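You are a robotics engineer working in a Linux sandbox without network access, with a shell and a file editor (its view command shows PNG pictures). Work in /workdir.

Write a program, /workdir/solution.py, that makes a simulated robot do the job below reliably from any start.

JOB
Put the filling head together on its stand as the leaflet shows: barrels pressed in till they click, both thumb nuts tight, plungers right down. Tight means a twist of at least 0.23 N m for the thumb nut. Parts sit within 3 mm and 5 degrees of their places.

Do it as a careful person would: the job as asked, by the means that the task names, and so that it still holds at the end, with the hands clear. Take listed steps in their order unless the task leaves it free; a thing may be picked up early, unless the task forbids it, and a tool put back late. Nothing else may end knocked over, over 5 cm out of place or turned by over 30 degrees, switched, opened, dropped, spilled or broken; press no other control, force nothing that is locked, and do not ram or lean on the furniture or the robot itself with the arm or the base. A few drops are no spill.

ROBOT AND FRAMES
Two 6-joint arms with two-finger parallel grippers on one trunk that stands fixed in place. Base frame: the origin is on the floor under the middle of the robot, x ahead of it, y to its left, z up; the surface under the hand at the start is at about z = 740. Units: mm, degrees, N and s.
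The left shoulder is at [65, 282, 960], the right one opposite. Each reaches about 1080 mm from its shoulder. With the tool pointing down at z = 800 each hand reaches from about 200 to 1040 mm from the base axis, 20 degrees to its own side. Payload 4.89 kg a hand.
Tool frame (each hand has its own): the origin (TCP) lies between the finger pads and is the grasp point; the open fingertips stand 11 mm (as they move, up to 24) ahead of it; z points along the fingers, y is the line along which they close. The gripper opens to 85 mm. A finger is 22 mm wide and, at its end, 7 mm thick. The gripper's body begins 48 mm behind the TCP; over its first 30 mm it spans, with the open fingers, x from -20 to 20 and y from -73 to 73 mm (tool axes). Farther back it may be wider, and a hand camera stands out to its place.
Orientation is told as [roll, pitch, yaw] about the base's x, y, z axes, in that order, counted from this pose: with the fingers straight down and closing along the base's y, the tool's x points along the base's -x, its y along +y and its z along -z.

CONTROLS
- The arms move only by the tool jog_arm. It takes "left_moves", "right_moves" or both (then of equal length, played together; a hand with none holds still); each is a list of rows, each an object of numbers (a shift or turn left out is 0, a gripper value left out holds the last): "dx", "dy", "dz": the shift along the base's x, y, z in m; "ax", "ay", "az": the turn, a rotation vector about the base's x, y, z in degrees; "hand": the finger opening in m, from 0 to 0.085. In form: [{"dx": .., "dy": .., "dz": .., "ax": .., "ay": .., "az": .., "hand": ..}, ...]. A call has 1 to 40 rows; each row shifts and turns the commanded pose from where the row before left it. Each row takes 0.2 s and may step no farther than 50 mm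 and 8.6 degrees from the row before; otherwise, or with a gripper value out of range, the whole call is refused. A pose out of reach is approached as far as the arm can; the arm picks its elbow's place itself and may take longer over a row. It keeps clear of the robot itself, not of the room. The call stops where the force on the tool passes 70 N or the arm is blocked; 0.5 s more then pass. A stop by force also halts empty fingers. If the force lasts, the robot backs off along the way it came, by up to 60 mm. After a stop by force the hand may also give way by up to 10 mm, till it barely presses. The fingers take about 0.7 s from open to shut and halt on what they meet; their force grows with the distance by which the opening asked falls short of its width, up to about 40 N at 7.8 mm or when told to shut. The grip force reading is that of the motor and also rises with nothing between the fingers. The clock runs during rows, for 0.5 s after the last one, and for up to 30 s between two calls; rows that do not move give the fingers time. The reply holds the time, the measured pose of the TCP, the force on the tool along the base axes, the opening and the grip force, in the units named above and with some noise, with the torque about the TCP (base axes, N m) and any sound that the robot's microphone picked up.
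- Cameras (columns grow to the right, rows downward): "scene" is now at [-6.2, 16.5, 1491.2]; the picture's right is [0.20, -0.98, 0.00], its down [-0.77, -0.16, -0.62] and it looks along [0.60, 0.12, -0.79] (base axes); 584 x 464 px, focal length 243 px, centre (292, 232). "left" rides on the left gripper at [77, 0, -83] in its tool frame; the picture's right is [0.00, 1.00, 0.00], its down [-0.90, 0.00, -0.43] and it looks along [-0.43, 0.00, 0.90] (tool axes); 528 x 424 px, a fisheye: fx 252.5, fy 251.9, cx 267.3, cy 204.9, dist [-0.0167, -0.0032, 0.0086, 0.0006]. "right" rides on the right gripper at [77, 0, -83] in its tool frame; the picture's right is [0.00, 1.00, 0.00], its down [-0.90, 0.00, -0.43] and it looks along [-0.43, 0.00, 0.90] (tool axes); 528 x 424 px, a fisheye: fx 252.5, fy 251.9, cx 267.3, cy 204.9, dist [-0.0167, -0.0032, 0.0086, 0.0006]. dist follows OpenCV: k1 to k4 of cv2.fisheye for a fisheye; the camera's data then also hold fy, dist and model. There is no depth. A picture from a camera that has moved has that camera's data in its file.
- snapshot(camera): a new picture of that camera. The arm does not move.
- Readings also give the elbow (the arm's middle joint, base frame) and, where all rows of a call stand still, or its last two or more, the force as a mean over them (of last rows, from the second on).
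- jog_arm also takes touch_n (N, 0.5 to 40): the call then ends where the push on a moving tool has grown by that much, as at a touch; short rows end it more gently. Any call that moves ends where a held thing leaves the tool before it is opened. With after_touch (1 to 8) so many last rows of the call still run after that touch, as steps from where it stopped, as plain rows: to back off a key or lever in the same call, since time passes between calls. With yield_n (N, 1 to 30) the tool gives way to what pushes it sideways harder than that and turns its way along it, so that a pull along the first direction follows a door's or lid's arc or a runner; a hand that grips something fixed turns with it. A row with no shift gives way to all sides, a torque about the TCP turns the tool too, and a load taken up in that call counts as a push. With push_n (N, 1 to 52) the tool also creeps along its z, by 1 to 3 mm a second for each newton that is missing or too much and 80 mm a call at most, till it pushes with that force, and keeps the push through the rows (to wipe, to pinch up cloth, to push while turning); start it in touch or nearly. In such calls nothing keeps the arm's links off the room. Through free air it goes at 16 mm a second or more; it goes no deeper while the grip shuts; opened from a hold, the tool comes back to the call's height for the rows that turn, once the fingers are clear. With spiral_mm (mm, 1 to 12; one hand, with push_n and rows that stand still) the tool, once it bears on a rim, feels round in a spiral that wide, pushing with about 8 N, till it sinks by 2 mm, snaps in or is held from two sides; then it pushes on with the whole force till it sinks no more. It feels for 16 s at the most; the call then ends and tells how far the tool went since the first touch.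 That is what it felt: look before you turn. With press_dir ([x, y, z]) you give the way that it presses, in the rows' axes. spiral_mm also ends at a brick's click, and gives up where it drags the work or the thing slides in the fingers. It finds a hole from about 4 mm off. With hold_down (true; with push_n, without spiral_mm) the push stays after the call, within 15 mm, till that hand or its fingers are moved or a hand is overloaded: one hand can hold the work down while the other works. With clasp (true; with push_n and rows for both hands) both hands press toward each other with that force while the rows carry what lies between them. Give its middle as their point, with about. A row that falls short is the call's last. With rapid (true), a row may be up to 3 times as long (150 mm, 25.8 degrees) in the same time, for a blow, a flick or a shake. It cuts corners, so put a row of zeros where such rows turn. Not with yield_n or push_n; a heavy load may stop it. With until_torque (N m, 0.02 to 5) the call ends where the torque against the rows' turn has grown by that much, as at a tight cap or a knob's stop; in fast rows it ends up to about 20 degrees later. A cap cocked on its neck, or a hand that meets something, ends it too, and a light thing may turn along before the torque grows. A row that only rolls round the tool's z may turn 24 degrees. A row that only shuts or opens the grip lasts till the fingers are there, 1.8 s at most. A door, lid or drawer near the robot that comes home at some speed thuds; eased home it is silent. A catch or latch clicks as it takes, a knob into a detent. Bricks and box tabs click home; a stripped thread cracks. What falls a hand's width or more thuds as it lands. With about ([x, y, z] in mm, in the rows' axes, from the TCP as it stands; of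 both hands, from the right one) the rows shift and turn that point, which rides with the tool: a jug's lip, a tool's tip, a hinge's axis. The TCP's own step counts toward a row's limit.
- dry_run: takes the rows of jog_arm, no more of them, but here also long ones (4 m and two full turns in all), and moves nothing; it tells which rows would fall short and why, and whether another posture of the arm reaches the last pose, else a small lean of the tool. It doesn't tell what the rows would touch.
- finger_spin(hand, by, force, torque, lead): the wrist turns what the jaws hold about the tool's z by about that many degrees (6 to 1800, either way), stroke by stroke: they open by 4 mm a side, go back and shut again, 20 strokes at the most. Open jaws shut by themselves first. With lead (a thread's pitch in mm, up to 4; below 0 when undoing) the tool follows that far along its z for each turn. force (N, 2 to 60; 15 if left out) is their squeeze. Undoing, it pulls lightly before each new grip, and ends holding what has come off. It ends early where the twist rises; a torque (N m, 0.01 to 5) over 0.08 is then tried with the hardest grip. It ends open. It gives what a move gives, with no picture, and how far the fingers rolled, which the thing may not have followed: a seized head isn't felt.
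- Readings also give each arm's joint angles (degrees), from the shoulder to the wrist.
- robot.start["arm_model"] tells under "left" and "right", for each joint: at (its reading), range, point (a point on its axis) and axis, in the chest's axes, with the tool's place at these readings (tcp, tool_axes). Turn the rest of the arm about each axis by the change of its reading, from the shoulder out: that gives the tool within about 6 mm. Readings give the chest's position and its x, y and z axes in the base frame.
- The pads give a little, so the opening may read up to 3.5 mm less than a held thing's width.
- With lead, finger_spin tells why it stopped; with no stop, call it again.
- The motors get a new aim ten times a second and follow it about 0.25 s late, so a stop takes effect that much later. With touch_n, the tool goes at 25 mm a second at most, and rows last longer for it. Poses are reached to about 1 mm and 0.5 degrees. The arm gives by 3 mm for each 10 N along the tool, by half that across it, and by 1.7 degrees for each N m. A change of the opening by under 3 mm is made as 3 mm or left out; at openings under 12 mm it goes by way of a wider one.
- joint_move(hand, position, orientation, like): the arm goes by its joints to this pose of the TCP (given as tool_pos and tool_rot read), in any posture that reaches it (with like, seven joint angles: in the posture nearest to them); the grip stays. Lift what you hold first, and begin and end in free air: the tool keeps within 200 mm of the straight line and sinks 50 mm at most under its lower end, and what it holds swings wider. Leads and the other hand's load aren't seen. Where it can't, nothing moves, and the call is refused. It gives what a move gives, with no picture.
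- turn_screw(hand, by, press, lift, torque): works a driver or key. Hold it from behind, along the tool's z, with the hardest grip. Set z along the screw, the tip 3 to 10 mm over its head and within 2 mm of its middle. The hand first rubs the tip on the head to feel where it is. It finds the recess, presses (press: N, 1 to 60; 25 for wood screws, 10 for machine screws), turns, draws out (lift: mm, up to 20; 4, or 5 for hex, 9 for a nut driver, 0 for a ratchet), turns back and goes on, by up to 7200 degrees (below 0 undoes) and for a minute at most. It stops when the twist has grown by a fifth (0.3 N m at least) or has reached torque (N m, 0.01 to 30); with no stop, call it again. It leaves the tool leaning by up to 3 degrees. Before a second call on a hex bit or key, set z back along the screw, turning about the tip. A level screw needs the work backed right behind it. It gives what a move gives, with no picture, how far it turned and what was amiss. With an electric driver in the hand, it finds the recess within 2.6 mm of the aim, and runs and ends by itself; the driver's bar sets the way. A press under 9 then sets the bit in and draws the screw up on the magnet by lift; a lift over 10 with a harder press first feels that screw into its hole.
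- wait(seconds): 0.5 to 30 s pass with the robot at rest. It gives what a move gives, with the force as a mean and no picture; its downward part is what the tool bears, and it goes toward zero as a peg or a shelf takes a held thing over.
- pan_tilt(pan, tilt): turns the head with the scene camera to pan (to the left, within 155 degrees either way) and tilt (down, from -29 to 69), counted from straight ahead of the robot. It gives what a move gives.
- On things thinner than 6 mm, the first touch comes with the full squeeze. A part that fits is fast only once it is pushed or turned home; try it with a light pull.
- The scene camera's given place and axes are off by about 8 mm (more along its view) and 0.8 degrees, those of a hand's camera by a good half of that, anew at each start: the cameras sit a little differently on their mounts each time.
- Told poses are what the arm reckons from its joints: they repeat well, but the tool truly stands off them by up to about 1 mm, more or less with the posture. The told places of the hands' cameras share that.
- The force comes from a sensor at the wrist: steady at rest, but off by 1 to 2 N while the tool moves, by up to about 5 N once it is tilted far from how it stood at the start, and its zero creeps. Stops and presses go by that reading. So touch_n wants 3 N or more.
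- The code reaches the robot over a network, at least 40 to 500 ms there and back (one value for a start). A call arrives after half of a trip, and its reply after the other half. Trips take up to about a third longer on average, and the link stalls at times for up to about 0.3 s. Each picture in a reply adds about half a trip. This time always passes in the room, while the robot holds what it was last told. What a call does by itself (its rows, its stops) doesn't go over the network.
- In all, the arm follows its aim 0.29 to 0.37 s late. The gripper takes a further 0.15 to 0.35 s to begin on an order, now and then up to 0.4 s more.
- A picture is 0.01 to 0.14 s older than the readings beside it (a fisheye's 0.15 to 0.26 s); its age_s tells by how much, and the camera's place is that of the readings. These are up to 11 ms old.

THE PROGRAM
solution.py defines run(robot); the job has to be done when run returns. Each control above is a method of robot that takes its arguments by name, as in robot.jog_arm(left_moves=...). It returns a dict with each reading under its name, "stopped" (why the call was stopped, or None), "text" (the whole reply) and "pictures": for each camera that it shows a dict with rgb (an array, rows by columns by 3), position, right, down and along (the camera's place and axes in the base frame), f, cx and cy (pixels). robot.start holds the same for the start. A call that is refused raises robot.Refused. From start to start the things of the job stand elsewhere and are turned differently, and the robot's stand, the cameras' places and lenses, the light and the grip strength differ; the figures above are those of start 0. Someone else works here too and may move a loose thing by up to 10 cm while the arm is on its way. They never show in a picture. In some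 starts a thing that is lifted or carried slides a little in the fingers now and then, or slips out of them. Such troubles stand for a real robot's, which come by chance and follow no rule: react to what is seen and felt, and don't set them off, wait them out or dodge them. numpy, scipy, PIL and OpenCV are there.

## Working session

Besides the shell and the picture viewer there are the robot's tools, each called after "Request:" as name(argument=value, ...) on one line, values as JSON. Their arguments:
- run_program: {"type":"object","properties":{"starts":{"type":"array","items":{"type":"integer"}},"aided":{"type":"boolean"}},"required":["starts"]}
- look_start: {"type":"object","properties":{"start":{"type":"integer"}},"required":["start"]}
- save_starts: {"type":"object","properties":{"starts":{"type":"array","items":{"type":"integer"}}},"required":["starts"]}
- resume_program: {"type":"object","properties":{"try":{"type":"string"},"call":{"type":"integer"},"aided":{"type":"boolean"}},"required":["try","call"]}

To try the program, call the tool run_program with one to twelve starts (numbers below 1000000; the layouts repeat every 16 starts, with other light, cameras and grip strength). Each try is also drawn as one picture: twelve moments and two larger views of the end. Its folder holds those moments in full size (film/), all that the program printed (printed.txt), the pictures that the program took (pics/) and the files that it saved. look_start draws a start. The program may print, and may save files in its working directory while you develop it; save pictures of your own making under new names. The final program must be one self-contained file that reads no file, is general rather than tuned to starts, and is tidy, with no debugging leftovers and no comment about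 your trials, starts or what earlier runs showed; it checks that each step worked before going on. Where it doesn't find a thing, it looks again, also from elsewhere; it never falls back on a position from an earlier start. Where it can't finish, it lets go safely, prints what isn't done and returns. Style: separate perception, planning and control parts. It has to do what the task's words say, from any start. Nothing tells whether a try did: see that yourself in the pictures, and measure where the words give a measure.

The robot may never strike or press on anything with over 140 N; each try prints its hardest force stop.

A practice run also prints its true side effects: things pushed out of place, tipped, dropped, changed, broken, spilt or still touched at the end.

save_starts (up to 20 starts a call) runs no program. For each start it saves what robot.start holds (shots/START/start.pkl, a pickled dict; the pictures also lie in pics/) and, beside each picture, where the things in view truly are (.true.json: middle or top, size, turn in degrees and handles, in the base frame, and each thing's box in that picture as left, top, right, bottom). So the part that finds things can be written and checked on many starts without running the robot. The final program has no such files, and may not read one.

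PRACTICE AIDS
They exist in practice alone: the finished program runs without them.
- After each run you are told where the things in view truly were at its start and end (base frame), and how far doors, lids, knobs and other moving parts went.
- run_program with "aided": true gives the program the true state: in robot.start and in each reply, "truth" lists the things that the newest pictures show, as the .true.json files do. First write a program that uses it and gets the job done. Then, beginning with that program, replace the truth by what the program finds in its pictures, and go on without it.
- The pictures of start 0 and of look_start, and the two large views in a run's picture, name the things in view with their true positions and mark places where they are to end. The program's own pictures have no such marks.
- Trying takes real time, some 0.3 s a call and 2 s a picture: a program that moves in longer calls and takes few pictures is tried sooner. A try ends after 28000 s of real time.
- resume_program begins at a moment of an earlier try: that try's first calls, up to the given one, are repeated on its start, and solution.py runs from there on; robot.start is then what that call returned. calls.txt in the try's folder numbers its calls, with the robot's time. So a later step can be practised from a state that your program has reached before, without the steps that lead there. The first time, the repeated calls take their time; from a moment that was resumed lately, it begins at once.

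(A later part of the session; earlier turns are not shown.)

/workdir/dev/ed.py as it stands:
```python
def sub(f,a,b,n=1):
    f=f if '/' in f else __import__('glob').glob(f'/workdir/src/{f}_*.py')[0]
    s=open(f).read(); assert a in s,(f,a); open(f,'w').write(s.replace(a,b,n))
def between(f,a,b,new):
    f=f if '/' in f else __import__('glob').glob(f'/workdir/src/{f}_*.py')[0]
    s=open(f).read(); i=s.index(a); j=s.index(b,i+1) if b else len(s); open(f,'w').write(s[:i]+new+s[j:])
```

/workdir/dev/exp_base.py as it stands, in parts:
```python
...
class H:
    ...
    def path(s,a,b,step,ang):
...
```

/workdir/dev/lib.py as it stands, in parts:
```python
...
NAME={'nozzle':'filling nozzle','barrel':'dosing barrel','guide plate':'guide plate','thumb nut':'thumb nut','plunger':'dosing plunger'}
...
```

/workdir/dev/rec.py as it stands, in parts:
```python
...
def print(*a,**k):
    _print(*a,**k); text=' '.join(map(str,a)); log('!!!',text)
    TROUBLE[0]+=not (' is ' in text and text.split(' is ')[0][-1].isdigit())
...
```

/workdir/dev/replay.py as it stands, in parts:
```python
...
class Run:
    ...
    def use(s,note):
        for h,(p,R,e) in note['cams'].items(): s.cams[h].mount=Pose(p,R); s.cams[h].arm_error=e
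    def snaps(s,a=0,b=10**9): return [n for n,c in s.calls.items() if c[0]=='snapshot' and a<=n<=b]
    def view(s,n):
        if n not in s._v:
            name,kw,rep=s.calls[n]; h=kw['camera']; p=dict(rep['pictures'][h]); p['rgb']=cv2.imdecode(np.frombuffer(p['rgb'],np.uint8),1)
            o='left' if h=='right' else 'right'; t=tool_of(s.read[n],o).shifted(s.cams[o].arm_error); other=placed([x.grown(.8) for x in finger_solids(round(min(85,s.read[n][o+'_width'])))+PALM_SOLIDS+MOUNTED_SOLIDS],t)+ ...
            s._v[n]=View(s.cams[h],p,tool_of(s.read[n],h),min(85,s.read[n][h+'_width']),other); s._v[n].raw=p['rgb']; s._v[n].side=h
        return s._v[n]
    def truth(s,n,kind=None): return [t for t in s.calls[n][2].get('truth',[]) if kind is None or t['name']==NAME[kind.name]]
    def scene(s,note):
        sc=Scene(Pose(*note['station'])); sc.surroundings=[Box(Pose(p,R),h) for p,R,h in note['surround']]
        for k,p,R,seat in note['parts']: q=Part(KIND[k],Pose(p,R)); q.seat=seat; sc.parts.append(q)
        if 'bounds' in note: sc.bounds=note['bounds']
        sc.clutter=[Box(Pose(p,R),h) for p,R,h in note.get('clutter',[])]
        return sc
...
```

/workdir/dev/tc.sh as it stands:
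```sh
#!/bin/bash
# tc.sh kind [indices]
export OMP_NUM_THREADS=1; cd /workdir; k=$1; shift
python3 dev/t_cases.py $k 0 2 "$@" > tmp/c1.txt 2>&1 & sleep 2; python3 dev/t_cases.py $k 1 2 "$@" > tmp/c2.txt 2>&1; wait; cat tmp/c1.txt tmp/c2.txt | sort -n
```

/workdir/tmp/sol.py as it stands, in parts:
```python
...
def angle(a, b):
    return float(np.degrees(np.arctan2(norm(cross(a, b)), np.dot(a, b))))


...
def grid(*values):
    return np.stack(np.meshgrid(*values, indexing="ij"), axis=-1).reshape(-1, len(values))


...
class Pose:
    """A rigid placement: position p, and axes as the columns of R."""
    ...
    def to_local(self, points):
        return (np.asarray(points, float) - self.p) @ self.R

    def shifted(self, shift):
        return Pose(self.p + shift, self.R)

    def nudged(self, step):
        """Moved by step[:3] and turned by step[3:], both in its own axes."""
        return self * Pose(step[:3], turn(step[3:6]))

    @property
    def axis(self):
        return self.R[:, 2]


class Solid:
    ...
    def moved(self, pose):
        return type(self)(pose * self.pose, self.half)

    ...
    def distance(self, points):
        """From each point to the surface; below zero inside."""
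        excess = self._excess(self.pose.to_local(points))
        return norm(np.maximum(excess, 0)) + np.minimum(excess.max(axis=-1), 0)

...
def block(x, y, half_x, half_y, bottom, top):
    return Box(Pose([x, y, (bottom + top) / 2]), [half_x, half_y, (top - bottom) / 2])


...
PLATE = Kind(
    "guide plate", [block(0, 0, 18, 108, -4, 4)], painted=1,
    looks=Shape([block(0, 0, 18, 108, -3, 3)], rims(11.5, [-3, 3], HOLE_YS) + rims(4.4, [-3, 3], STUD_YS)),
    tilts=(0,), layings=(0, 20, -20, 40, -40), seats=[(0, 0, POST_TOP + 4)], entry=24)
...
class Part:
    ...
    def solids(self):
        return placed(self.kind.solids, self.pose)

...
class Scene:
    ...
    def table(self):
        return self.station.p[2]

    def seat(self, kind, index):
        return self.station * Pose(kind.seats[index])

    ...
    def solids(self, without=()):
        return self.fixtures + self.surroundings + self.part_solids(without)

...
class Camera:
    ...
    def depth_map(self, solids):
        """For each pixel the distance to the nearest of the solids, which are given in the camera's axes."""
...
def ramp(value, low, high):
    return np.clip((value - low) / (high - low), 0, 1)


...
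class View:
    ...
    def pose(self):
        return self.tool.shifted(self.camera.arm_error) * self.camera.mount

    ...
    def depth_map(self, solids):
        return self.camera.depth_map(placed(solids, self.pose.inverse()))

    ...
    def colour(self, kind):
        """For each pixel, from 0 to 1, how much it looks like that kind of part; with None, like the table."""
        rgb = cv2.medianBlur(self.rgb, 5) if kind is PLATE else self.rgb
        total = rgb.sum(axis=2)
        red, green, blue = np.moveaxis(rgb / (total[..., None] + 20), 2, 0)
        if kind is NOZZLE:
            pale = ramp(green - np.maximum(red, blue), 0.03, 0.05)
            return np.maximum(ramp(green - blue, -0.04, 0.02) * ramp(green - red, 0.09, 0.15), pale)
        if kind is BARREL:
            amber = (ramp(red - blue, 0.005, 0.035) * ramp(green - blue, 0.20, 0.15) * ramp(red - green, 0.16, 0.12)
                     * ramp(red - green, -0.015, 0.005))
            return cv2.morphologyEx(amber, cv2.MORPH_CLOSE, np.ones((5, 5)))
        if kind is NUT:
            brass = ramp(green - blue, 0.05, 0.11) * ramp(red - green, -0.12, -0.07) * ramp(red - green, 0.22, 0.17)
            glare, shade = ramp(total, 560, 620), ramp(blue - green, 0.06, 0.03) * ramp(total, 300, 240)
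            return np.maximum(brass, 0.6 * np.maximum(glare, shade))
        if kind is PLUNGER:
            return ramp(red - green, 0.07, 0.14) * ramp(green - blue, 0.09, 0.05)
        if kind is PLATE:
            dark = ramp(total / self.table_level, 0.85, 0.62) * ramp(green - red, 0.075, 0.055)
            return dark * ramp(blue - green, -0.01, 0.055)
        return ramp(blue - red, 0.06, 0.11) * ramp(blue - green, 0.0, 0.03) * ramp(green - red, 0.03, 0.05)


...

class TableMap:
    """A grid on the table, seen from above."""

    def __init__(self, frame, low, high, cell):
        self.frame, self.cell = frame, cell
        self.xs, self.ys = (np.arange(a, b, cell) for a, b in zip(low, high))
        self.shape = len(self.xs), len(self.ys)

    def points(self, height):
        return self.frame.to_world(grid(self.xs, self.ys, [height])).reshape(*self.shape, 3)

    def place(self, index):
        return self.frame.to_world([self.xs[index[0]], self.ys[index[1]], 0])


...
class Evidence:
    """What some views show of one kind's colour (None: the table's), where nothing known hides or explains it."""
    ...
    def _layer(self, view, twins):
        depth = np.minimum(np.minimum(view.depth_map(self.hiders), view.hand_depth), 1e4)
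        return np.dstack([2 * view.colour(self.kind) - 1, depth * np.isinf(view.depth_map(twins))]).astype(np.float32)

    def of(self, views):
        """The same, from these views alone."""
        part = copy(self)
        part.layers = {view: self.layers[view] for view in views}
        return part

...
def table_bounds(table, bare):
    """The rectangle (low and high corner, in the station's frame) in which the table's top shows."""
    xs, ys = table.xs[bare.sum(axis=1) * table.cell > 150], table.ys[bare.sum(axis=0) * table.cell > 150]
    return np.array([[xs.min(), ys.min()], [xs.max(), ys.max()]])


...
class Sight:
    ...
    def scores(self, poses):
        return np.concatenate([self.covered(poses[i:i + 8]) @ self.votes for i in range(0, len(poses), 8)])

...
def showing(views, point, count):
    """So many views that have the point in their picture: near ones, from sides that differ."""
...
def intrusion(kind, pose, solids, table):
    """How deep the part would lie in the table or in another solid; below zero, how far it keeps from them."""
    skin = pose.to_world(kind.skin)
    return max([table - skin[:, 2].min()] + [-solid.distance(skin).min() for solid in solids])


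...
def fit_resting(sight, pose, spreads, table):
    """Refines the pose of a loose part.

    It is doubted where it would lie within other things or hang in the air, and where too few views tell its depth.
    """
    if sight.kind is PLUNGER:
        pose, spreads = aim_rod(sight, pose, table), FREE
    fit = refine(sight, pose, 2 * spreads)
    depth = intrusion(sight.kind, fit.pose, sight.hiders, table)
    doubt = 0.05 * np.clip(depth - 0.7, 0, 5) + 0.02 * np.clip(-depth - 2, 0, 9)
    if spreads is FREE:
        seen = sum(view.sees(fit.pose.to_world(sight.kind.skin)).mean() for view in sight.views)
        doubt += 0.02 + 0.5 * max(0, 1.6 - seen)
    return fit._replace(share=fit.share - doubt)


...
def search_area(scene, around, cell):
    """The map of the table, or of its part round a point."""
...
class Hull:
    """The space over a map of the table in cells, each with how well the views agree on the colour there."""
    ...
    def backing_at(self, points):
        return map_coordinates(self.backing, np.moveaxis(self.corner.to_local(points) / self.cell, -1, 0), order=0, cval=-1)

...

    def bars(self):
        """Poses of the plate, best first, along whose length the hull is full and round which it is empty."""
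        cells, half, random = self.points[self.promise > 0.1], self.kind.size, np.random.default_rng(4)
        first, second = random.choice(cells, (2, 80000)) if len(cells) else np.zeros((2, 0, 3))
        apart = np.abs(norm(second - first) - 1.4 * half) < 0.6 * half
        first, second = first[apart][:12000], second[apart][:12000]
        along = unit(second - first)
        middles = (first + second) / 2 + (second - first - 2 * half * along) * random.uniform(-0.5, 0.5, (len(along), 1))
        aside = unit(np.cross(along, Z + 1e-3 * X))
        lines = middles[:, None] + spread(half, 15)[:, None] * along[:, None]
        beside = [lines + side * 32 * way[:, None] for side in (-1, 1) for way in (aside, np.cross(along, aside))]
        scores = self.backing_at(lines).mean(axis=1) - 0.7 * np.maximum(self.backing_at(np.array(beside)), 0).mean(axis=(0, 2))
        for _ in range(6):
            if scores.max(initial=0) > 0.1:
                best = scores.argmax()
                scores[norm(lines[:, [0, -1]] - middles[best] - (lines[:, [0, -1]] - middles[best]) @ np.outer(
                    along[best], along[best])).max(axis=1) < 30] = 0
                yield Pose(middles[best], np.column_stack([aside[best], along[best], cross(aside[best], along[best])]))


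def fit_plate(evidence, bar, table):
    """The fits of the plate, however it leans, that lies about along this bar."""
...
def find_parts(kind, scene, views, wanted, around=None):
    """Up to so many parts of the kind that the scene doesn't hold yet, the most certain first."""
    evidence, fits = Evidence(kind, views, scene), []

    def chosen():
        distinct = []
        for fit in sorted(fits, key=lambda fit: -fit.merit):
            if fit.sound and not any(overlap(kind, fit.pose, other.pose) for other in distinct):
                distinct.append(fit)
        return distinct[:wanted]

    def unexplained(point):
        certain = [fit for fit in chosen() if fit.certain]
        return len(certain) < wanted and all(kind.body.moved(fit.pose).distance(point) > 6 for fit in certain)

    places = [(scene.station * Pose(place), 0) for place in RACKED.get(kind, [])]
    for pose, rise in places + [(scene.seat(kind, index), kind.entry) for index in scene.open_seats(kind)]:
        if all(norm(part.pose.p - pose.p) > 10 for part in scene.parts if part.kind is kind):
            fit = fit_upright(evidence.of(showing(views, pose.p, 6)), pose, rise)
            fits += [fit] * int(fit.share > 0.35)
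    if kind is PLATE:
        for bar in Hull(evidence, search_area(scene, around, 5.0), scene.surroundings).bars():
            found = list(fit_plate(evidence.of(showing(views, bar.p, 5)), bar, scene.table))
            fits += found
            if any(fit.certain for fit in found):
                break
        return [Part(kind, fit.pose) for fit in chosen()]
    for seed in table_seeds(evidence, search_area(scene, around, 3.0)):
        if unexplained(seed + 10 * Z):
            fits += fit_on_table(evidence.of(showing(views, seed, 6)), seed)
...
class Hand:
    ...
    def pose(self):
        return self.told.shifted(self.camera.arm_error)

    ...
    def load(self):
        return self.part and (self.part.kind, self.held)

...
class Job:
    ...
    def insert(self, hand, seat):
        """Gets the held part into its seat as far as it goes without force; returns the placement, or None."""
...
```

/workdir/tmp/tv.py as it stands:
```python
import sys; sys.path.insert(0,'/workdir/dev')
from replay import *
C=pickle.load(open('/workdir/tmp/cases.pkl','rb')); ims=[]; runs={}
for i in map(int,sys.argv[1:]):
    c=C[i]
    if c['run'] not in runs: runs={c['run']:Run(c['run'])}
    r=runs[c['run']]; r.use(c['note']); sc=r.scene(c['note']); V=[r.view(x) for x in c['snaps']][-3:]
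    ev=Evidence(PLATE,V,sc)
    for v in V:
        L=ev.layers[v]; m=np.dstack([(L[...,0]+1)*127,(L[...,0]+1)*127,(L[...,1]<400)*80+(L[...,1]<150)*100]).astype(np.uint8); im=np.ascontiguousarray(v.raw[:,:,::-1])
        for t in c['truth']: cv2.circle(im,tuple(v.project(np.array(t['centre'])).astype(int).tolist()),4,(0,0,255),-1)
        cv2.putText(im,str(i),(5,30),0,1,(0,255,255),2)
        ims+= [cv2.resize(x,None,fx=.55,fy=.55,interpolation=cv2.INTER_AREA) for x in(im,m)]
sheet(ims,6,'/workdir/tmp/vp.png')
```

View /workdir/tmp/vp.png

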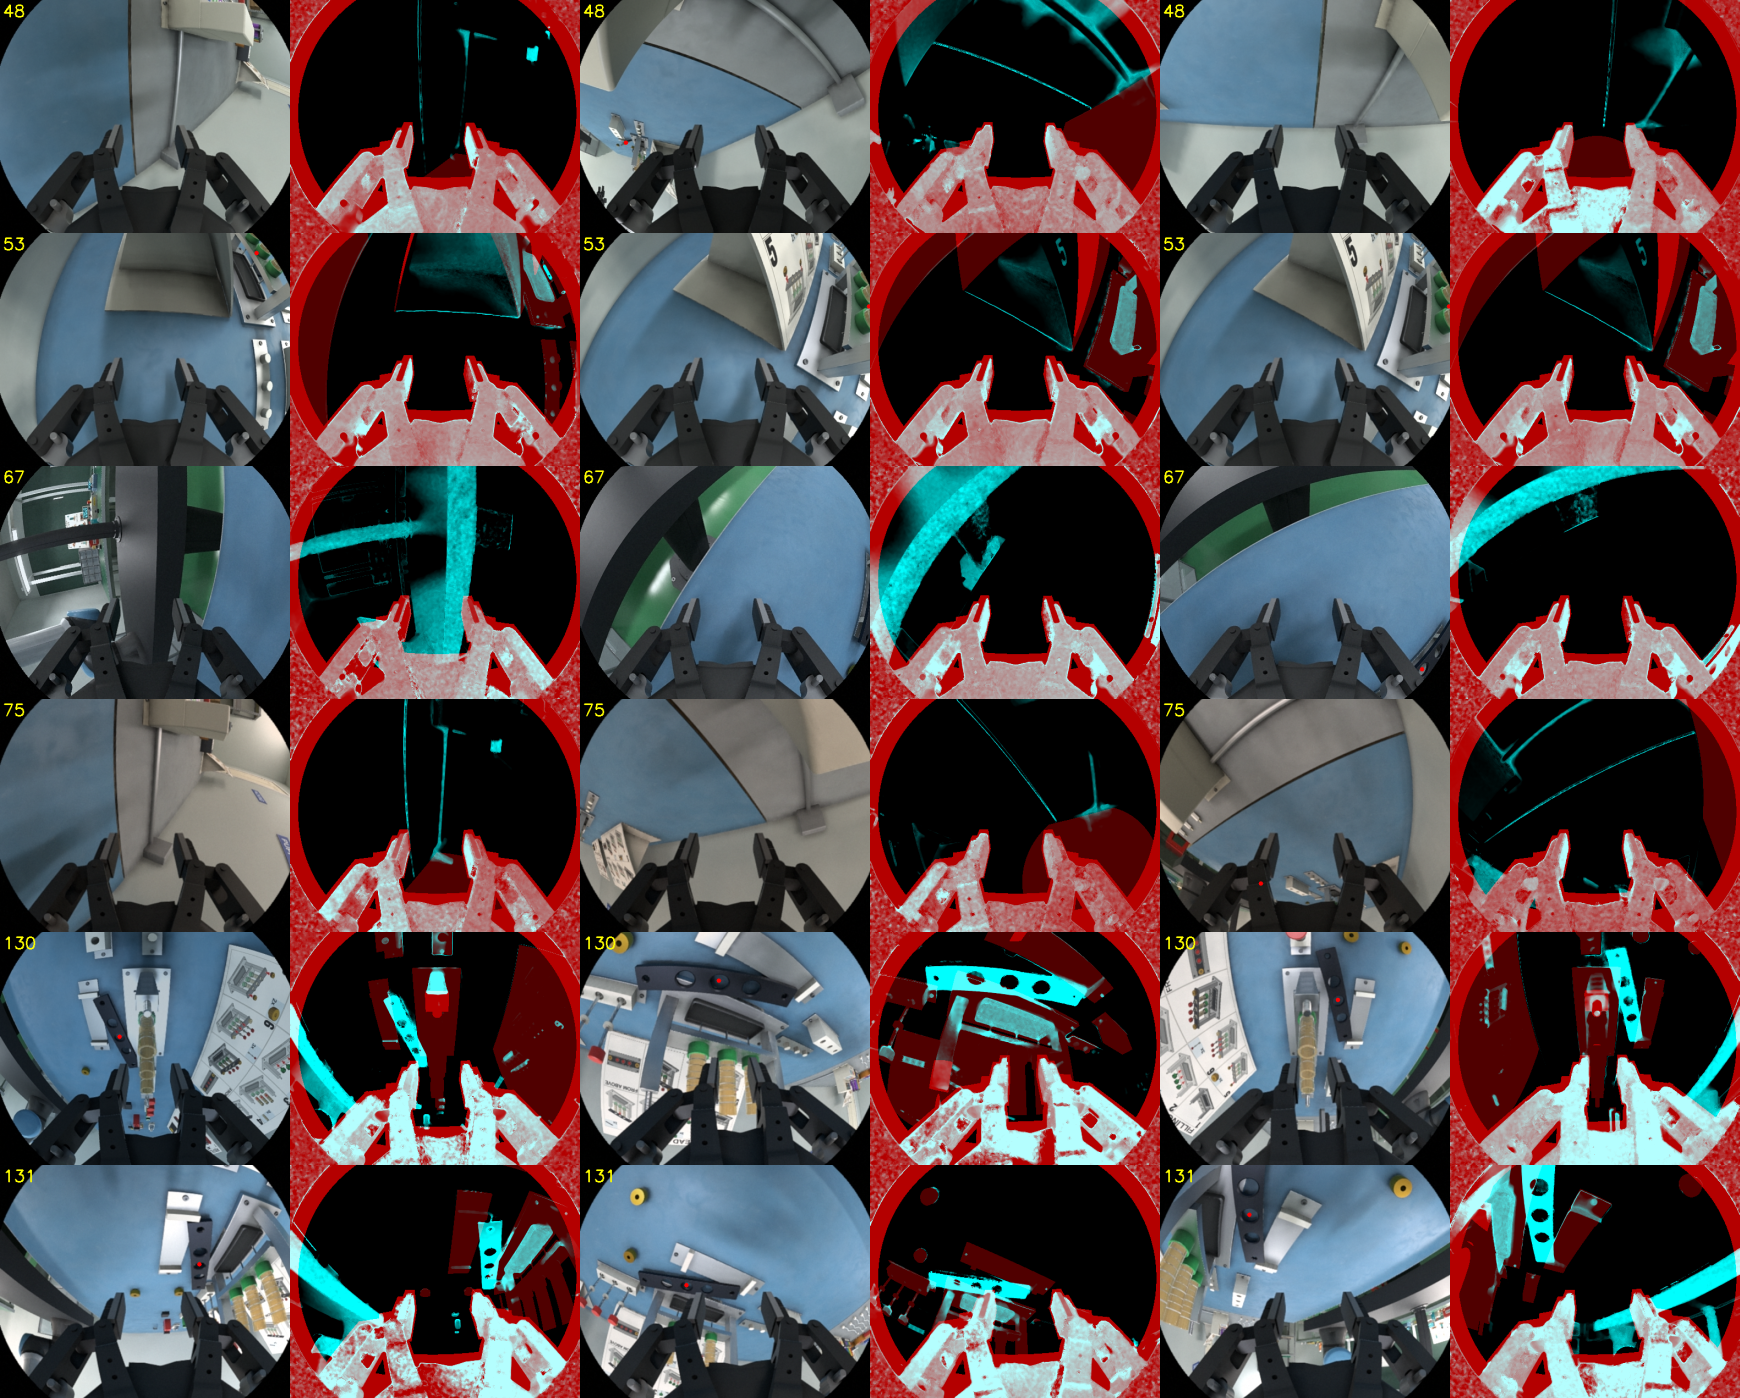

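```bash
cd /workdir && export OMP_NUM_THREADS=1 && cat > tmp/plate_idx.txt <<'E'
12 42 43 44 64 65 73 74 78 79 83 84 86 104 130 131 132 133 134 144 145 146 156 157 167 168 169 188 195 196 197 231 232 238 239 240 241 243 247 250 254 257
E
python3 tmp/tv.py 132 144 145 157 167 195
```

```text
(no output)
```

View /workdir/tmp/vp.png

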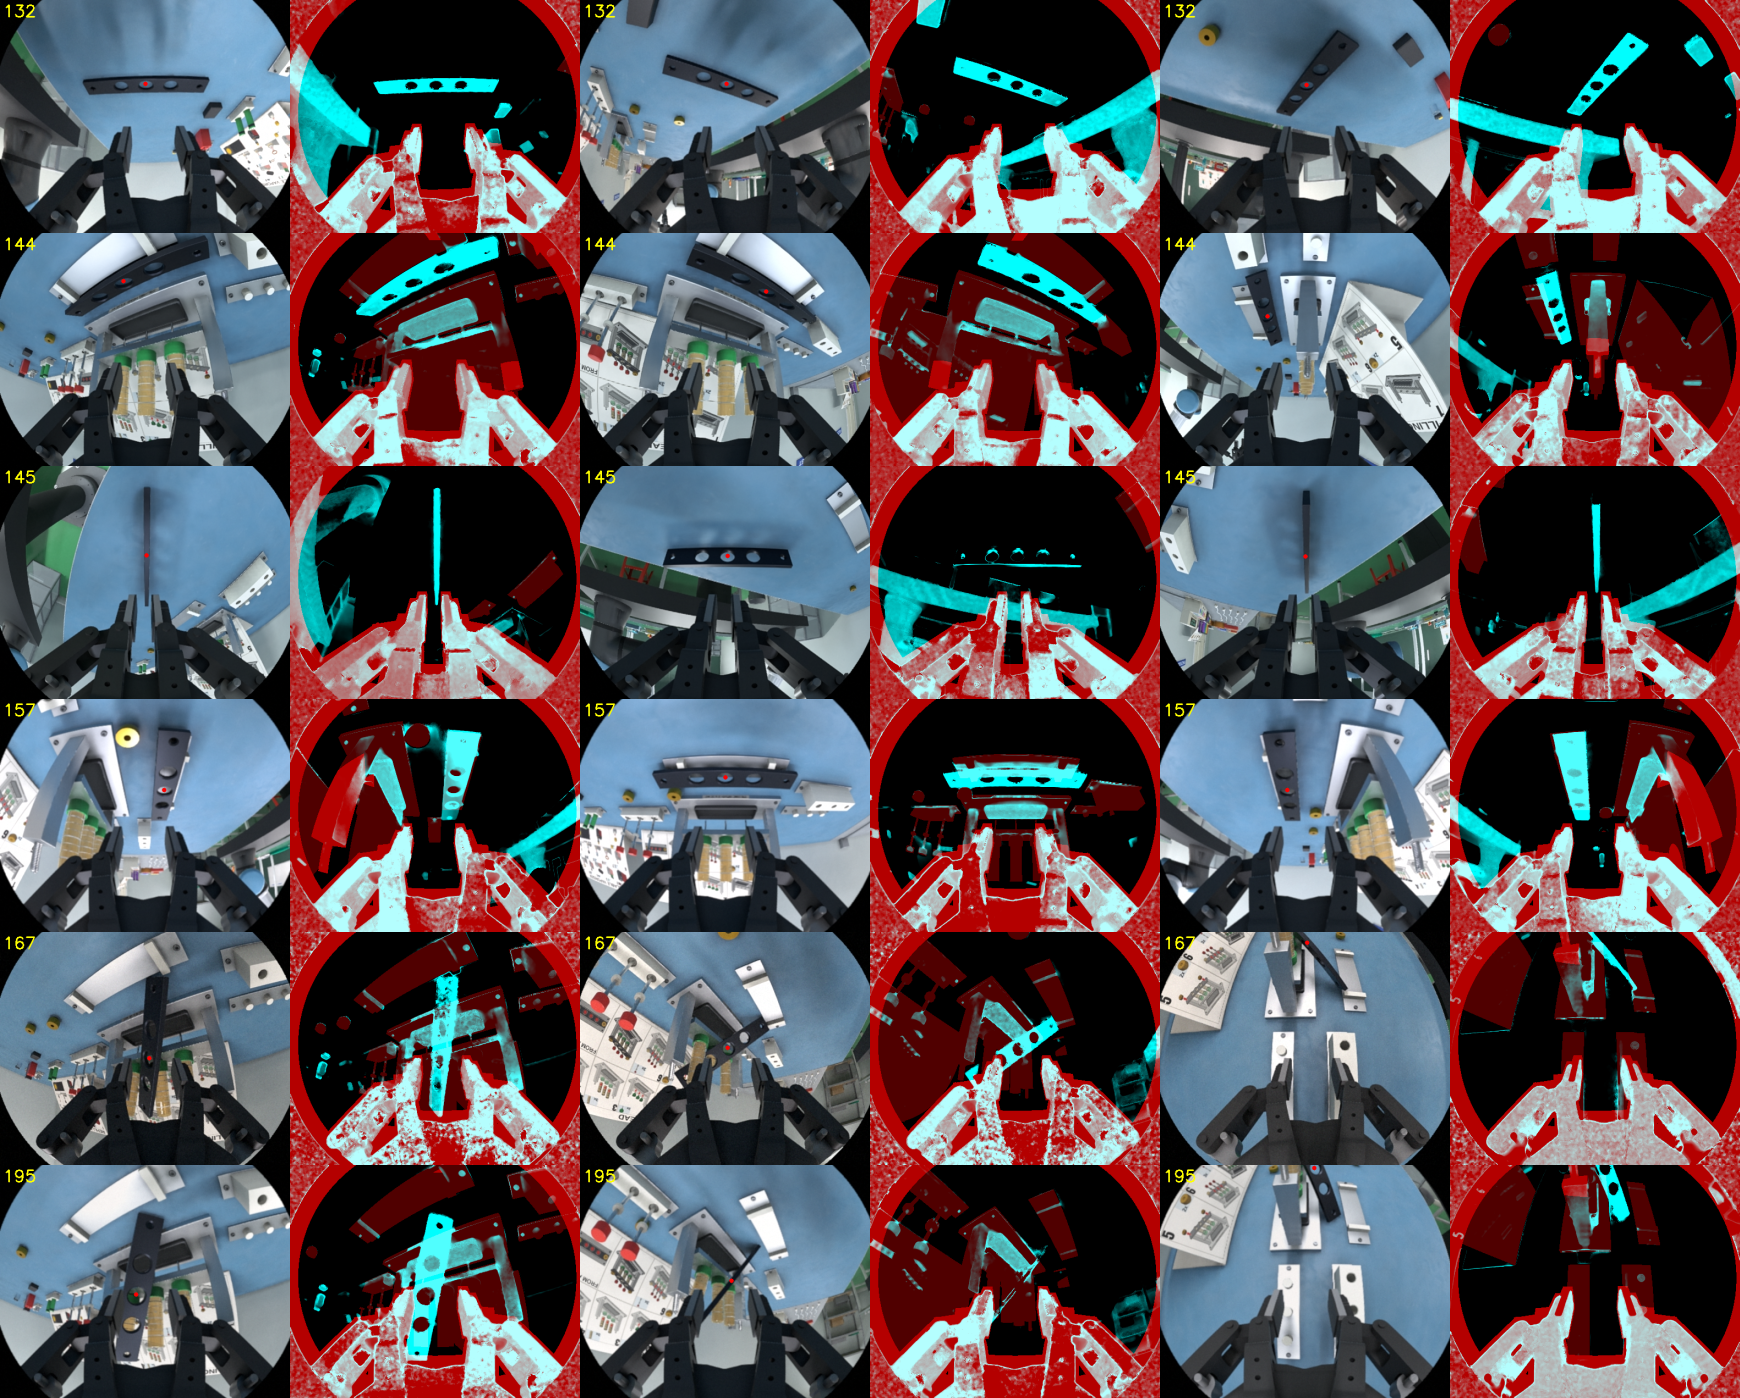

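```bash
cd /workdir && export OMP_NUM_THREADS=1 && cat > tmp/tcol.py <<'E'
import sys; sys.path.insert(0,'/workdir/dev')
from replay import *
C=pickle.load(open('/workdir/tmp/cases.pkl','rb'))
def show(i,k,pts):
    c=C[i]; r=Run(c['run']); r.use(c['note']); v=[r.view(x) for x in c['snaps']][k]; rgb=cv2.medianBlur(v.rgb,5)
    for name,(x,y) in pts.items():
        q=rgb[int(y),int(x)]; t=q.sum(); ch=q/(t+20); print(i,k,name,q.round(),round(t/v.table_level,2),'g-r %.3f b-g %.3f'%(ch[1]-ch[0],ch[2]-ch[1]))
f=lambda x,y,k,row:((x-580*k)/.55,(y-233*row)/.55)
show(145,1,dict(face=f(685,556,1,2),face2=f(770,556,1,2),shadow=f(720,540,1,2),shadow2=f(760,543,1,2)))
show(195,1,dict(face=f(745,1260,1,5),face2=f(718,1300,1,5),face3=f(740,1268,1,5)))
show(167,0,dict(face=f(153,1000,0,4),face2=f(157,990,0,4),face3=f(150,1040,0,4),tray=f(180,1020,0,4)))
show(195,0,dict(face=f(145,1240,0,5),tray=f(175,1255,0,5)))
show(132,0,dict(face=f(105,85,0,0),shadow=f(160,20,0,0),shadow2=f(140,73,0,0)))
show(157,1,dict(face=f(670,778,1,3),rest=f(725,760,1,3),tray=f(725,810,1,3)))
E
python3 tmp/tcol.py
```

```text
145 1 face [ 8. 17. 29.] 0.14 g-r 0.126 b-g 0.162
145 1 face2 [ 6. 15. 26.] 0.12 g-r 0.122 b-g 0.165
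145 1 shadow [ 69. 102. 139.] 0.8 g-r 0.100 b-g 0.113
145 1 shadow2 [ 75. 103. 137.] 0.82 g-r 0.086 b-g 0.101
195 1 face [129. 141. 166.] 1.1 g-r 0.028 b-g 0.055
195 1 face2 [15. 22. 32.] 0.17 g-r 0.073 b-g 0.113
195 1 face3 [18. 23. 33.] 0.19 g-r 0.059 b-g 0.100
167 0 face [15. 21. 31.] 0.18 g-r 0.077 b-g 0.106
167 0 face2 [17. 22. 30.] 0.19 g-r 0.053 b-g 0.097
167 0 face3 [18. 24. 32.] 0.21 g-r 0.059 b-g 0.087
167 0 tray [31. 32. 36.] 0.27 g-r 0.009 b-g 0.033
195 0 face [38. 42. 54.] 0.32 g-r 0.029 b-g 0.079
195 0 tray [37. 39. 44.] 0.28 g-r 0.020 b-g 0.033
132 0 face [41. 46. 58.] 0.33 g-r 0.031 b-g 0.068
132 0 shadow [ 74. 108. 144.] 0.75 g-r 0.097 b-g 0.105
132 0 shadow2 [101. 141. 184.] 0.98 g-r 0.088 b-g 0.097
157 1 face [47. 52. 67.] 0.35 g-r 0.031 b-g 0.080
157 1 rest [137. 146. 168.] 0.96 g-r 0.019 b-g 0.048
157 1 tray [64. 68. 78.] 0.45 g-r 0.019 b-g 0.042
```

```bash
cd /workdir && export OMP_NUM_THREADS=1 && PYTHONPATH=dev python3 - <<'E'
from ed import *
sub('c','''            dark = ramp(total / self.table_level, 0.85, 0.62) * ramp(green - red, 0.075, 0.055)
            return dark * ramp(blue - green, -0.01, 0.055)''','''            level = total / self.table_level
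            dark = np.maximum(ramp(level, 0.85, 0.62) * ramp(green - red, 0.075, 0.055), ramp(level, 0.36, 0.28))
            return dark * ramp(blue - green, -0.01, 0.055)''')
sub('d','''    def of(self, views):''','''    def doubt_beyond(self, top):
        """Takes the colour for no sign of the part where it shows before the room, beyond this top of a table."""
        for view, layer in self.layers.items():
            beyond = np.isinf(view.depth_map([top])) & (layer[..., 1] == FAR)
            layer[beyond, 0] = np.minimum(layer[beyond, 0], 0)

    def of(self, views):''')
sub('d','view.hand_depth), 1e4)','view.hand_depth), FAR)')
sub('d','''class TableMap:''','''FAR = 1e4


class TableMap:''')
sub('d','''    xs, ys = table.xs[bare.sum(axis=1) * table.cell > 150], table.ys[bare.sum(axis=0) * table.cell > 150]
''','''    bare = cv2.morphologyEx(bare.astype(np.uint8), cv2.MORPH_OPEN, np.ones((5, 5)))
    xs, ys = table.xs[bare.sum(axis=1) * table.cell > 150], table.ys[bare.sum(axis=0) * table.cell > 150]
''')
sub('b','''    def seat(self, kind, index):''','''    @property
    def top(self):
        return block(*self.bounds.mean(axis=0), *np.ptp(self.bounds, axis=0) / 2, -10, 0).moved(self.station)

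    def seat(self, kind, index):''')
sub('e','''    evidence, fits = Evidence(kind, views, scene), []
''','''    evidence, fits = Evidence(kind, views, scene), []
    evidence.doubt_beyond(scene.top)
''')
sub('e','0.02 * np.clip(-depth - 2, 0, 9)','0.02 * np.clip(-depth - 2, 0, 30)')
sub('e','''    def bars(self):
        """Poses of the plate, best first, along whose length the hull is full and round which it is empty."""''','''    def bars(self, supports):
        """Poses of the plate, best first: the hull is full along them and empty round them, and both halves are borne."""''')
sub('e','''        for _ in range(6):
            if scores.max(initial=0) > 0.1:''','''        halves = lines[scores > 0.1].reshape(-1, 2, lines.shape[1] // 2, 3)
        scores[scores > 0.1] *= np.min([solid.distance(halves) for solid in supports], axis=(0, 3)).max(axis=1) < 26
        for _ in range(6):
            if scores.max(initial=0) > 0.1:''')
sub('e','scene.surroundings).bars():','scene.surroundings).bars(scene.solids() + [scene.top]):')
E
sed -i 's/sc=r.scene(c\[.note.\]); kind=/sc=r.scene(c["note"]); sc.bounds[0,0]=-424; kind=/' dev/t_cases.py
time timeout 570 dev/tc.sh guide $(cat tmp/plate_idx.txt)
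```

```text
12 guide plate 22v 10s  err0.7 tilt1/0 m0.82 s0.63 
42 guide plate 3v 4s MISSED  | false m0.60 s0.19 [-37.   4. 107.]
43 guide plate 3v 5s  err0.6 tilt30/32 m0.81 s0.44 
44 guide plate 17v 18s  err0.5 tilt30/32 m0.81 s0.43 | false m0.58 s-0.03 [-48. -22.   4.]
64 guide plate 3v 4s  err0.8 tilt1/0 m0.81 s0.63 
65 guide plate 3v 3s  err0.3 tilt1/0 m0.79 s0.59 
73 guide plate 3v 2s  err0.9 tilt0/0 m0.84 s0.66 
74 guide plate 17v 12s  err0.9 tilt0/0 m0.83 s0.65 
78 guide plate 3v 3s  err0.6 tilt0/0 m0.85 s0.65 
79 guide plate 3v 2s  err0.6 tilt0/0 m0.84 s0.64 
83 guide plate 3v 2s  err0.4 tilt0/0 m0.83 s0.62 
84 guide plate 3v 4s  err0.9 tilt0/0 m0.83 s0.67 | false m0.68 s0.07 [-279.  244.   -8.]
86 guide plate 3v 2s  err0.7 tilt0/0 m0.83 s0.59 
104 guide plate 22v 12s  err0.5 tilt0/0 
130 guide plate 3v 3s  err0.8 tilt5/5 m0.86 s0.57 
131 guide plate 3v 2s  err0.8 tilt5/5 m0.85 s0.57 
132 guide plate 3v 3s  err0.6 tilt0/0 m0.82 s0.63 
133 guide plate 17v 9s  err0.6 tilt0/0 m0.81 s0.53 
134 guide plate 22v 11s  err0.7 tilt0/0 m0.76 s0.59 
144 guide plate 3v 3s  BAD err3.7 tilt16/29 m0.85 s0.46 
145 guide plate 3v 2s  err2.1 tilt89/90 m0.77 s0.61 
146 guide plate 17v 9s  err2.3 tilt89/90 m0.79 s0.53 
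156 guide plate 3v 3s  err0.4 tilt0/0 m0.86 s0.51 
157 guide plate 3v 8s  BAD err1.7 tilt6/0 m0.85 s0.30 | false m0.54 s-0.05 [-5. -6. 19.]
167 guide plate 3v 8s MISSED  | false m0.58 s-0.00 [ -2. -12.  28.]
168 guide plate 17v 18s MISSED  | false m0.64 s-0.06 [-23.  -3.  72.]
169 guide plate 22v 16s MISSED  | false m0.48 s-0.01 [-7.  6. 23.]
188 guide plate 3v 2s  err1.3 tilt0/0 
195 guide plate 3v 7s  err2.0 tilt56/56 m0.76 s0.34 | false m0.52 s-0.03 [-7. -4. 25.]
196 guide plate 17v 20s MISSED  | false m0.49 s-0.07 [-7. -2. 21.]
197 guide plate 20v 20s MISSED  | false m0.60 s-0.08 [-15.  -6.  87.]
231 guide plate 3v 4s  err0.8 tilt1/0 m0.81 s0.58 
232 guide plate 3v 3s  err0.5 tilt1/0 m0.85 s0.58 
238 guide plate 3v 3s  err0.7 tilt2/2 m0.86 s0.56 
239 guide plate 3v 2s  err1.4 tilt1/0 m0.75 s0.55 
240 guide plate 3v 2s  err1.0 tilt0/0 m0.80 s0.53 
241 guide plate 3v 3s  err0.9 tilt1/0 m0.77 s0.54 
243 guide plate 22v 14s  err1.1 tilt0/0 m0.69 s0.58 
247 guide plate 3v 3s  err1.0 tilt0/0 m0.78 s0.64 
250 guide plate 3v 3s  err1.1 tilt0/0 m0.78 s0.58 
254 guide plate 3v 3s  err1.0 tilt0/0 m0.79 s0.65 
257 guide plate 3v 2s  err1.2 tilt0/0 m0.79 s0.65 
real	2m41.511s
user	4m28.463s
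sys	0m9.648s
```

```bash
cd /workdir && export OMP_NUM_THREADS=1 && cat > tmp/tb.py <<'E'
import sys; sys.path.insert(0,'/workdir/dev')
from replay import *
C=pickle.load(open('/workdir/tmp/cases.pkl','rb'))
for i in map(int,sys.argv[1:]):
    c=C[i]; r=Run(c['run']); r.use(c['note']); sc=r.scene(c['note']); V=[r.view(x) for x in c['snaps']]; T=c['truth'][0]; ctr=np.array(T['centre'])
    ev=Evidence(PLATE,V,sc); ev.doubt_beyond(sc.top); print(i,len(V),T['yaw'],T['tilt'],T.get('size'))
    H=Hull(ev,search_area(sc,None if len(V)>3 else ctr,5.),sc.surroundings); print('  cells',(H.promise>.1).sum(),'backing at truth',H.backing_at(ctr+grid(*[(-5,0,5)]*3)).max())
    for bar in H.bars(sc.solids()+[sc.top]):
        F=list(fit_plate(ev.of(showing(V,bar.p,5)),bar,sc.table))
        print('  bar',(bar.p-ctr).round(),bar.R[:,1],[(round(float(f.match),2),round(float(f.share),2),(f.pose.p-ctr).round().astype(int).tolist(),round(angle(f.pose.axis,Z)),round(intrusion(PLATE,f.pose,sc.solids(),sc.table))) for f in F])
E
python3 tmp/tb.py 42 167 168 > tmp/c1.txt & sleep 2; python3 tmp/tb.py 195 196 197 144; wait; cat tmp/c1.txt
```

```text
195 3 131.0 56 [216.0, 36.0, 8.0]
  cells 2946 backing at truth -0.04186439514160156
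  bar [ 0.  4. -5.] [ 0.31 -0.5   0.81] [(0.76, 0.24, [0, -1, 0], 55, 9), (0.76, 0.21, [1, 0, 0], 56, 9), (0.76, 0.32, [0, 0, 2], 56, 6)]
  bar [ -2.  23. -29.] [-0.25 -0.76  0.6 ] [(0.49, -0.11, [4, 27, -49], 89, 37), (0.49, -0.13, [5, 26, -48], 85, 36), (0.49, -0.11, [4, 26, -47], 99, 32)]
  bar [-11.  -6.  -6.] [ 0.4  -0.37  0.84] [(0.76, 0.34, [0, 0, 2], 56, 6), (0.75, 0.18, [1, -1, 1], 55, 7), (0.77, 0.34, [0, 0, 2], 56, 6)]
  bar [-11.  -5.  -2.] [-0.18  0.6  -0.78] [(0.68, 0.24, [-5, -5, 2], 124, 5), (0.68, 0.16, [-6, -6, 2], 124, 4), (0.68, 0.13, [-5, -6, 1], 125, 6)]
  bar [ -0.  27. -24.] [ 0.06 -0.95 -0.32] [(0.48, -0.12, [-1, 11, -26], 150, 9), (0.45, -0.14, [1, 9, -27], 140, 9), (0.47, -0.14, [0, 10, -26], 157, 9)]
  bar [ 5. 33.  4.] [-0.   -0.87 -0.5 ] []
196 17 131.0 56 [216.0, 36.0, 8.0]
  cells 5225 backing at truth 0.07532637649112278
  bar [-8. -8.  2.] [-0.34  0.44 -0.83] [(0.78, 0.21, [0, 0, 0], 56, 8), (0.77, 0.17, [0, 0, 1], 55, 8), (0.78, 0.24, [1, 0, 0], 56, 8)]
  bar [14.  1. 10.] [ 0.45 -0.45  0.77] [(0.77, 0.25, [1, -1, 0], 124, 9), (0.77, 0.22, [1, 0, 0], 124, 9), (0.77, 0.18, [0, 0, 0], 125, 8)]
  bar [ 28.  -7. -68.] [-0.04 -1.    0.03] [(0.49, -0.07, [28, 7, -70], 21, 10), (0.49, -0.08, [29, 7, -70], 10, 10), (0.5, -0.08, [29, 7, -70], 24, 10)]
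  bar [19. -1.  3.] [ 0.3  -0.34  0.89] [(0.76, 0.05, [1, 0, -1], 124, 8), (0.67, -0.02, [0, -1, -2], 119, 10), (0.77, 0.22, [0, -1, 0], 124, 9)]
  bar [ 25.  11. -60.] [-0.07  0.99  0.15] [(0.48, -0.12, [28, 5, -65], 138, 19), (0.46, -0.14, [28, 4, -65], 133, 22), (0.5, -0.11, [28, 5, -63], 146, 17)]
  bar [ 14. -14. -54.] [ 0.34 -0.88 -0.34] [(0.51, -0.13, [15, -18, -62], 89, 25), (0.51, -0.14, [15, -17, -62], 80, 26), (0.52, -0.15, [15, -18, -61], 100, 25)]
197 20 131.0 56 [216.0, 36.0, 8.0]
  cells 4602 backing at truth 0.44575910568237304
  bar [-6. -7. -5.] [ 0.34 -0.42  0.84] [(0.76, 0.25, [0, 0, 0], 56, 8), (0.76, 0.24, [0, 0, 0], 56, 8), (0.76, 0.24, [0, 0, 0], 56, 8)]
  bar [ 31.  11. -76.] [0. 1. 0.] [(0.54, -0.08, [29, 9, -69], 9, 9), (0.54, -0.12, [30, 10, -71], 17, 9), (0.53, -0.09, [29, 10, -69], 2, 9)]
  bar [ 31.  39. -70.] [-0.17 -0.96  0.21] [(0.55, -0.11, [27, 24, -72], 24, 17), (0.55, -0.13, [27, 25, -72], 13, 10), (0.56, -0.13, [27, 24, -69], 30, 12)]
  bar [3. 5. 4.] [ 0.26 -0.57  0.78] [(0.76, 0.24, [1, -1, 0], 56, 8), (0.76, 0.24, [1, -1, 0], 56, 8), (0.75, 0.2, [0, -1, 0], 56, 8)]
  bar [16.  1. -0.] [ 0.38 -0.31  0.87] [(0.76, 0.19, [1, -1, -1], 124, 9), (0.73, 0.04, [1, -2, -2], 121, 9), (0.76, 0.23, [1, -1, 0], 124, 8)]
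  bar [20.  5.  6.] [ 0.06 -0.56  0.83] [(0.6, -0.1, [20, 3, -5], 62, 12), (0.6, -0.08, [20, 3, -5], 62, 11), (0.58, -0.11, [20, 5, -5], 64, 13)]
144 3 -90.0 29 [216.0, 36.0, 8.0]
  cells 3202 backing at truth 0.75
  bar [-10.  -1.  -1.] [-0.    1.    0.09] [(0.8, -0.06, [-5, -3, 1], 108, 10), (0.78, -0.11, [-5, -3, 0], 94, 15), (0.8, -0.06, [-5, -2, 1], 108, 9)]
  bar [ 3.  3. -3.] [ 0.13  0.99 -0.05] [(0.87, 0.43, [-1, -2, -2], 21, 0), (0.86, 0.46, [-1, -2, -3], 16, 0), (0.84, 0.15, [-1, -3, -2], 37, 4), (0.79, 0.29, [-1, -5, -9], 0, 0)]
  bar [-6. 23. 10.] [-0.07  0.99 -0.13] [(0.79, 0.26, [-3, 3, -5], 178, 1), (0.78, 0.11, [-3, 1, -6], 174, 3), (0.8, 0.26, [-3, 2, -5], 178, 1), (0.78, 0.27, [-1, -1, -9], 0, 0)]
  bar [ 5. -3.  2.] [-0.16  0.98  0.16] [(0.87, 0.43, [-1, -2, -2], 21, 0), (0.85, 0.46, [-1, -2, -3], 16, 0), (0.84, 0.16, [-2, -3, -2], 37, 4), (0.79, 0.29, [-1, -6, -9], 0, 0)]
  bar [-2.  9.  9.] [-0.21 -0.95  0.22] [(0.8, 0.1, [-4, -1, 6], 153, 4), (0.74, -0.04, [-6, 0, 6], 138, 9), (0.79, 0.17, [-4, -1, 5], 157, 2)]
  bar [ -7. -17.  12.] [-0.23  0.93  0.27] [(0.78, -0.11, [-7, -4, 4], 103, 16), (0.74, -0.08, [-6, -3, 3], 93, 18), (0.78, -0.1, [-6, -2, 5], 106, 13)]
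42 3 128.0 56 [216.0, 36.0, 8.0]
  cells 3022 backing at truth 0.23004207015037537
  bar [-9. -3.  1.] [ 0.34 -0.4   0.85] [(0.73, 0.04, [-1, 1, 1], 61, 6), (0.76, 0.19, [-1, 1, 2], 56, 7), (0.67, 0.04, [-1, 1, 1], 64, 6)]
  bar [12. 10. -4.] [-0.32  0.49 -0.81] [(0.73, 0.09, [2, 2, 2], 63, 7), (0.76, 0.04, [2, 3, 2], 58, 7), (0.68, 0.02, [1, 2, 3], 67, 7)]
  bar [-9.  5. 11.] [-0.31  0.21 -0.93] [(0.67, 0.17, [-5, 3, 15], 114, -1), (0.67, 0.11, [-5, 4, 12], 110, 1), (0.66, 0.19, [-4, 4, 15], 116, 0)]
  bar [  3.  13. -22.] [-0.09  0.76  0.64] [(0.52, -0.12, [11, -16, -53], 104, 34), (0.53, -0.14, [11, -16, -52], 95, 33), (0.49, -0.14, [12, -16, -52], 115, 31)]
  bar [ -3. -17.   4.] [-0.34  0.57 -0.74] [(0.67, -0.12, [2, -4, 1], 125, 10), (0.59, -0.15, [1, -2, 3], 119, 9), (0.74, -0.04, [1, -1, 3], 125, 8)]
  bar [-9. 82. 12.] [0.09 0.43 0.9 ] []
167 3 144.0 113 [216.0, 36.0, 8.0]
  cells 2740 backing at truth 0.75
  bar [  3. -11.  -4.] [-0.65  0.39 -0.65] [(0.71, 0.04, [-3, -1, 2], 126, 11), (0.76, 0.09, [0, 0, 1], 115, 8), (0.7, 0.01, [-1, 0, 0], 131, 10)]
  bar [-26.  28. -16.] [ 0.6  -0.46  0.65] [(0.67, -0.06, [-10, 4, -5], 56, 11), (0.67, -0.03, [-6, 3, -5], 49, 10), (0.7, 0.0, [-8, 4, -5], 64, 10)]
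  bar [ 6.  6. -0.] [ 0.73 -0.47  0.49] [(0.77, 0.11, [0, 0, 1], 65, 8), (0.7, 0.05, [0, -1, 1], 49, 10), (0.77, 0.22, [1, 1, 1], 68, 8)]
  bar [ -1. -12.  -6.] [ 0.33  0.77 -0.55] [(0.49, -0.15, [8, 7, -28], 59, 35), (0.48, -0.13, [7, 7, -29], 56, 36), (0.49, -0.14, [6, 6, -27], 66, 35)]
  bar [-7.  6. -4.] [-0.57  0.28 -0.77] [(0.71, -0.03, [-1, -1, 1], 129, 11), (0.77, 0.1, [0, 0, 1], 115, 8), (0.7, 0.02, [0, -1, 1], 131, 11)]
  bar [ -8. -20. -31.] [ 0.6  -0.76  0.27] [(0.57, -0.11, [3, -16, -27], 56, 8), (0.57, -0.11, [3, -15, -27], 49, 6), (0.57, -0.1, [3, -16, -26], 60, 7)]
168 17 144.0 113 [216.0, 36.0, 8.0]
  cells 4255 backing at truth 0.8558019119150498
  bar [ 3.  8. 13.] [-0.6   0.44 -0.67] [(0.71, 0.0, [1, 0, 0], 125, 10), (0.78, 0.2, [0, 1, 1], 113, 8), (0.69, 0.02, [-1, 0, 0], 131, 10)]
  bar [  1.  -3. -12.] [-0.67  0.48 -0.57] [(0.78, 0.2, [0, 1, 0], 113, 8), (0.78, 0.15, [0, 1, 0], 111, 7), (0.78, 0.19, [0, 1, 0], 113, 8)]
  bar [10. -8. 10.] [ 0.6  -0.3   0.75] [(0.75, 0.04, [-4, 3, -3], 67, 7), (0.76, 0.05, [-3, 3, -2], 66, 8), (0.75, -0.0, [-3, 4, -3], 72, 6)]
  bar [ 29.   1. -65.] [ 0.04  1.   -0.04] [(0.49, -0.13, [27, 2, -63], 104, 10), (0.48, -0.14, [27, 2, -62], 87, 10), (0.49, -0.16, [27, 3, -63], 112, 10)]
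  bar [  5.  -7. -19.] [-0.7   0.65 -0.3 ] [(0.66, -0.05, [6, -3, -10], 115, 8), (0.64, -0.06, [7, -4, -10], 110, 7), (0.63, -0.07, [6, -3, -10], 124, 9)]
  bar [-5.  9. -3.] [ 0.71 -0.55  0.44] [(0.78, 0.2, [0, 1, 1], 67, 8), (0.78, 0.2, [0, 1, 1], 67, 8), (0.78, 0.18, [0, 1, 1], 70, 7)]
```

```bash
cd /workdir && export OMP_NUM_THREADS=1 && cat > tmp/tj.py <<'E'
import sys; sys.path.insert(0,'/workdir/dev')
from replay import *
for name in ['013_start2']+[f'016_start{s}' for s in(65,66,68,70,71,73,74,77,79)]:
    r=Run(name); st=Pose(*r.notes[3][2]['station']); last=None
    for n in r.snaps(100):
        T=[(t['name'][-6:],*st.to_local(np.array(t['centre'])).round().astype(int).tolist(),t['tilt']) for t in r.truth(n) if t['name'] in(NAME['nozzle'],NAME['barrel'])]
        T=sorted(t for t in T if abs(t[1])<25 and abs(t[2])<70 and t[3]>50 and (t[3]<70 or 110<t[3]<128) and 1<min(t[4],180-t[4]))
        if T and T!=last: print(name,n,T); last=T
E
python3 tmp/tj.py | cut -c1-230 | head -60
```

```text
013_start2 205 [('barrel', 3, -51, 120, 170), ('nozzle', 0, -41, 64, 10)]
016_start70 147 [('barrel', -2, -49, 119, 8), ('barrel', 13, -1, 120, 166), ('nozzle', -1, 0, 65, 14), ('nozzle', 0, -41, 63, 8)]
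016_start74 108 [('nozzle', 0, 42, 115, 2)]
016_start74 183 [('barrel', 3, -51, 120, 170), ('nozzle', 0, -41, 64, 10)]
016_start79 190 [('barrel', -5, 50, 122, 10), ('nozzle', 0, 41, 66, 10)]
016_start79 203 [('barrel', -5, 49, 122, 10), ('nozzle', 0, 41, 66, 10)]
```

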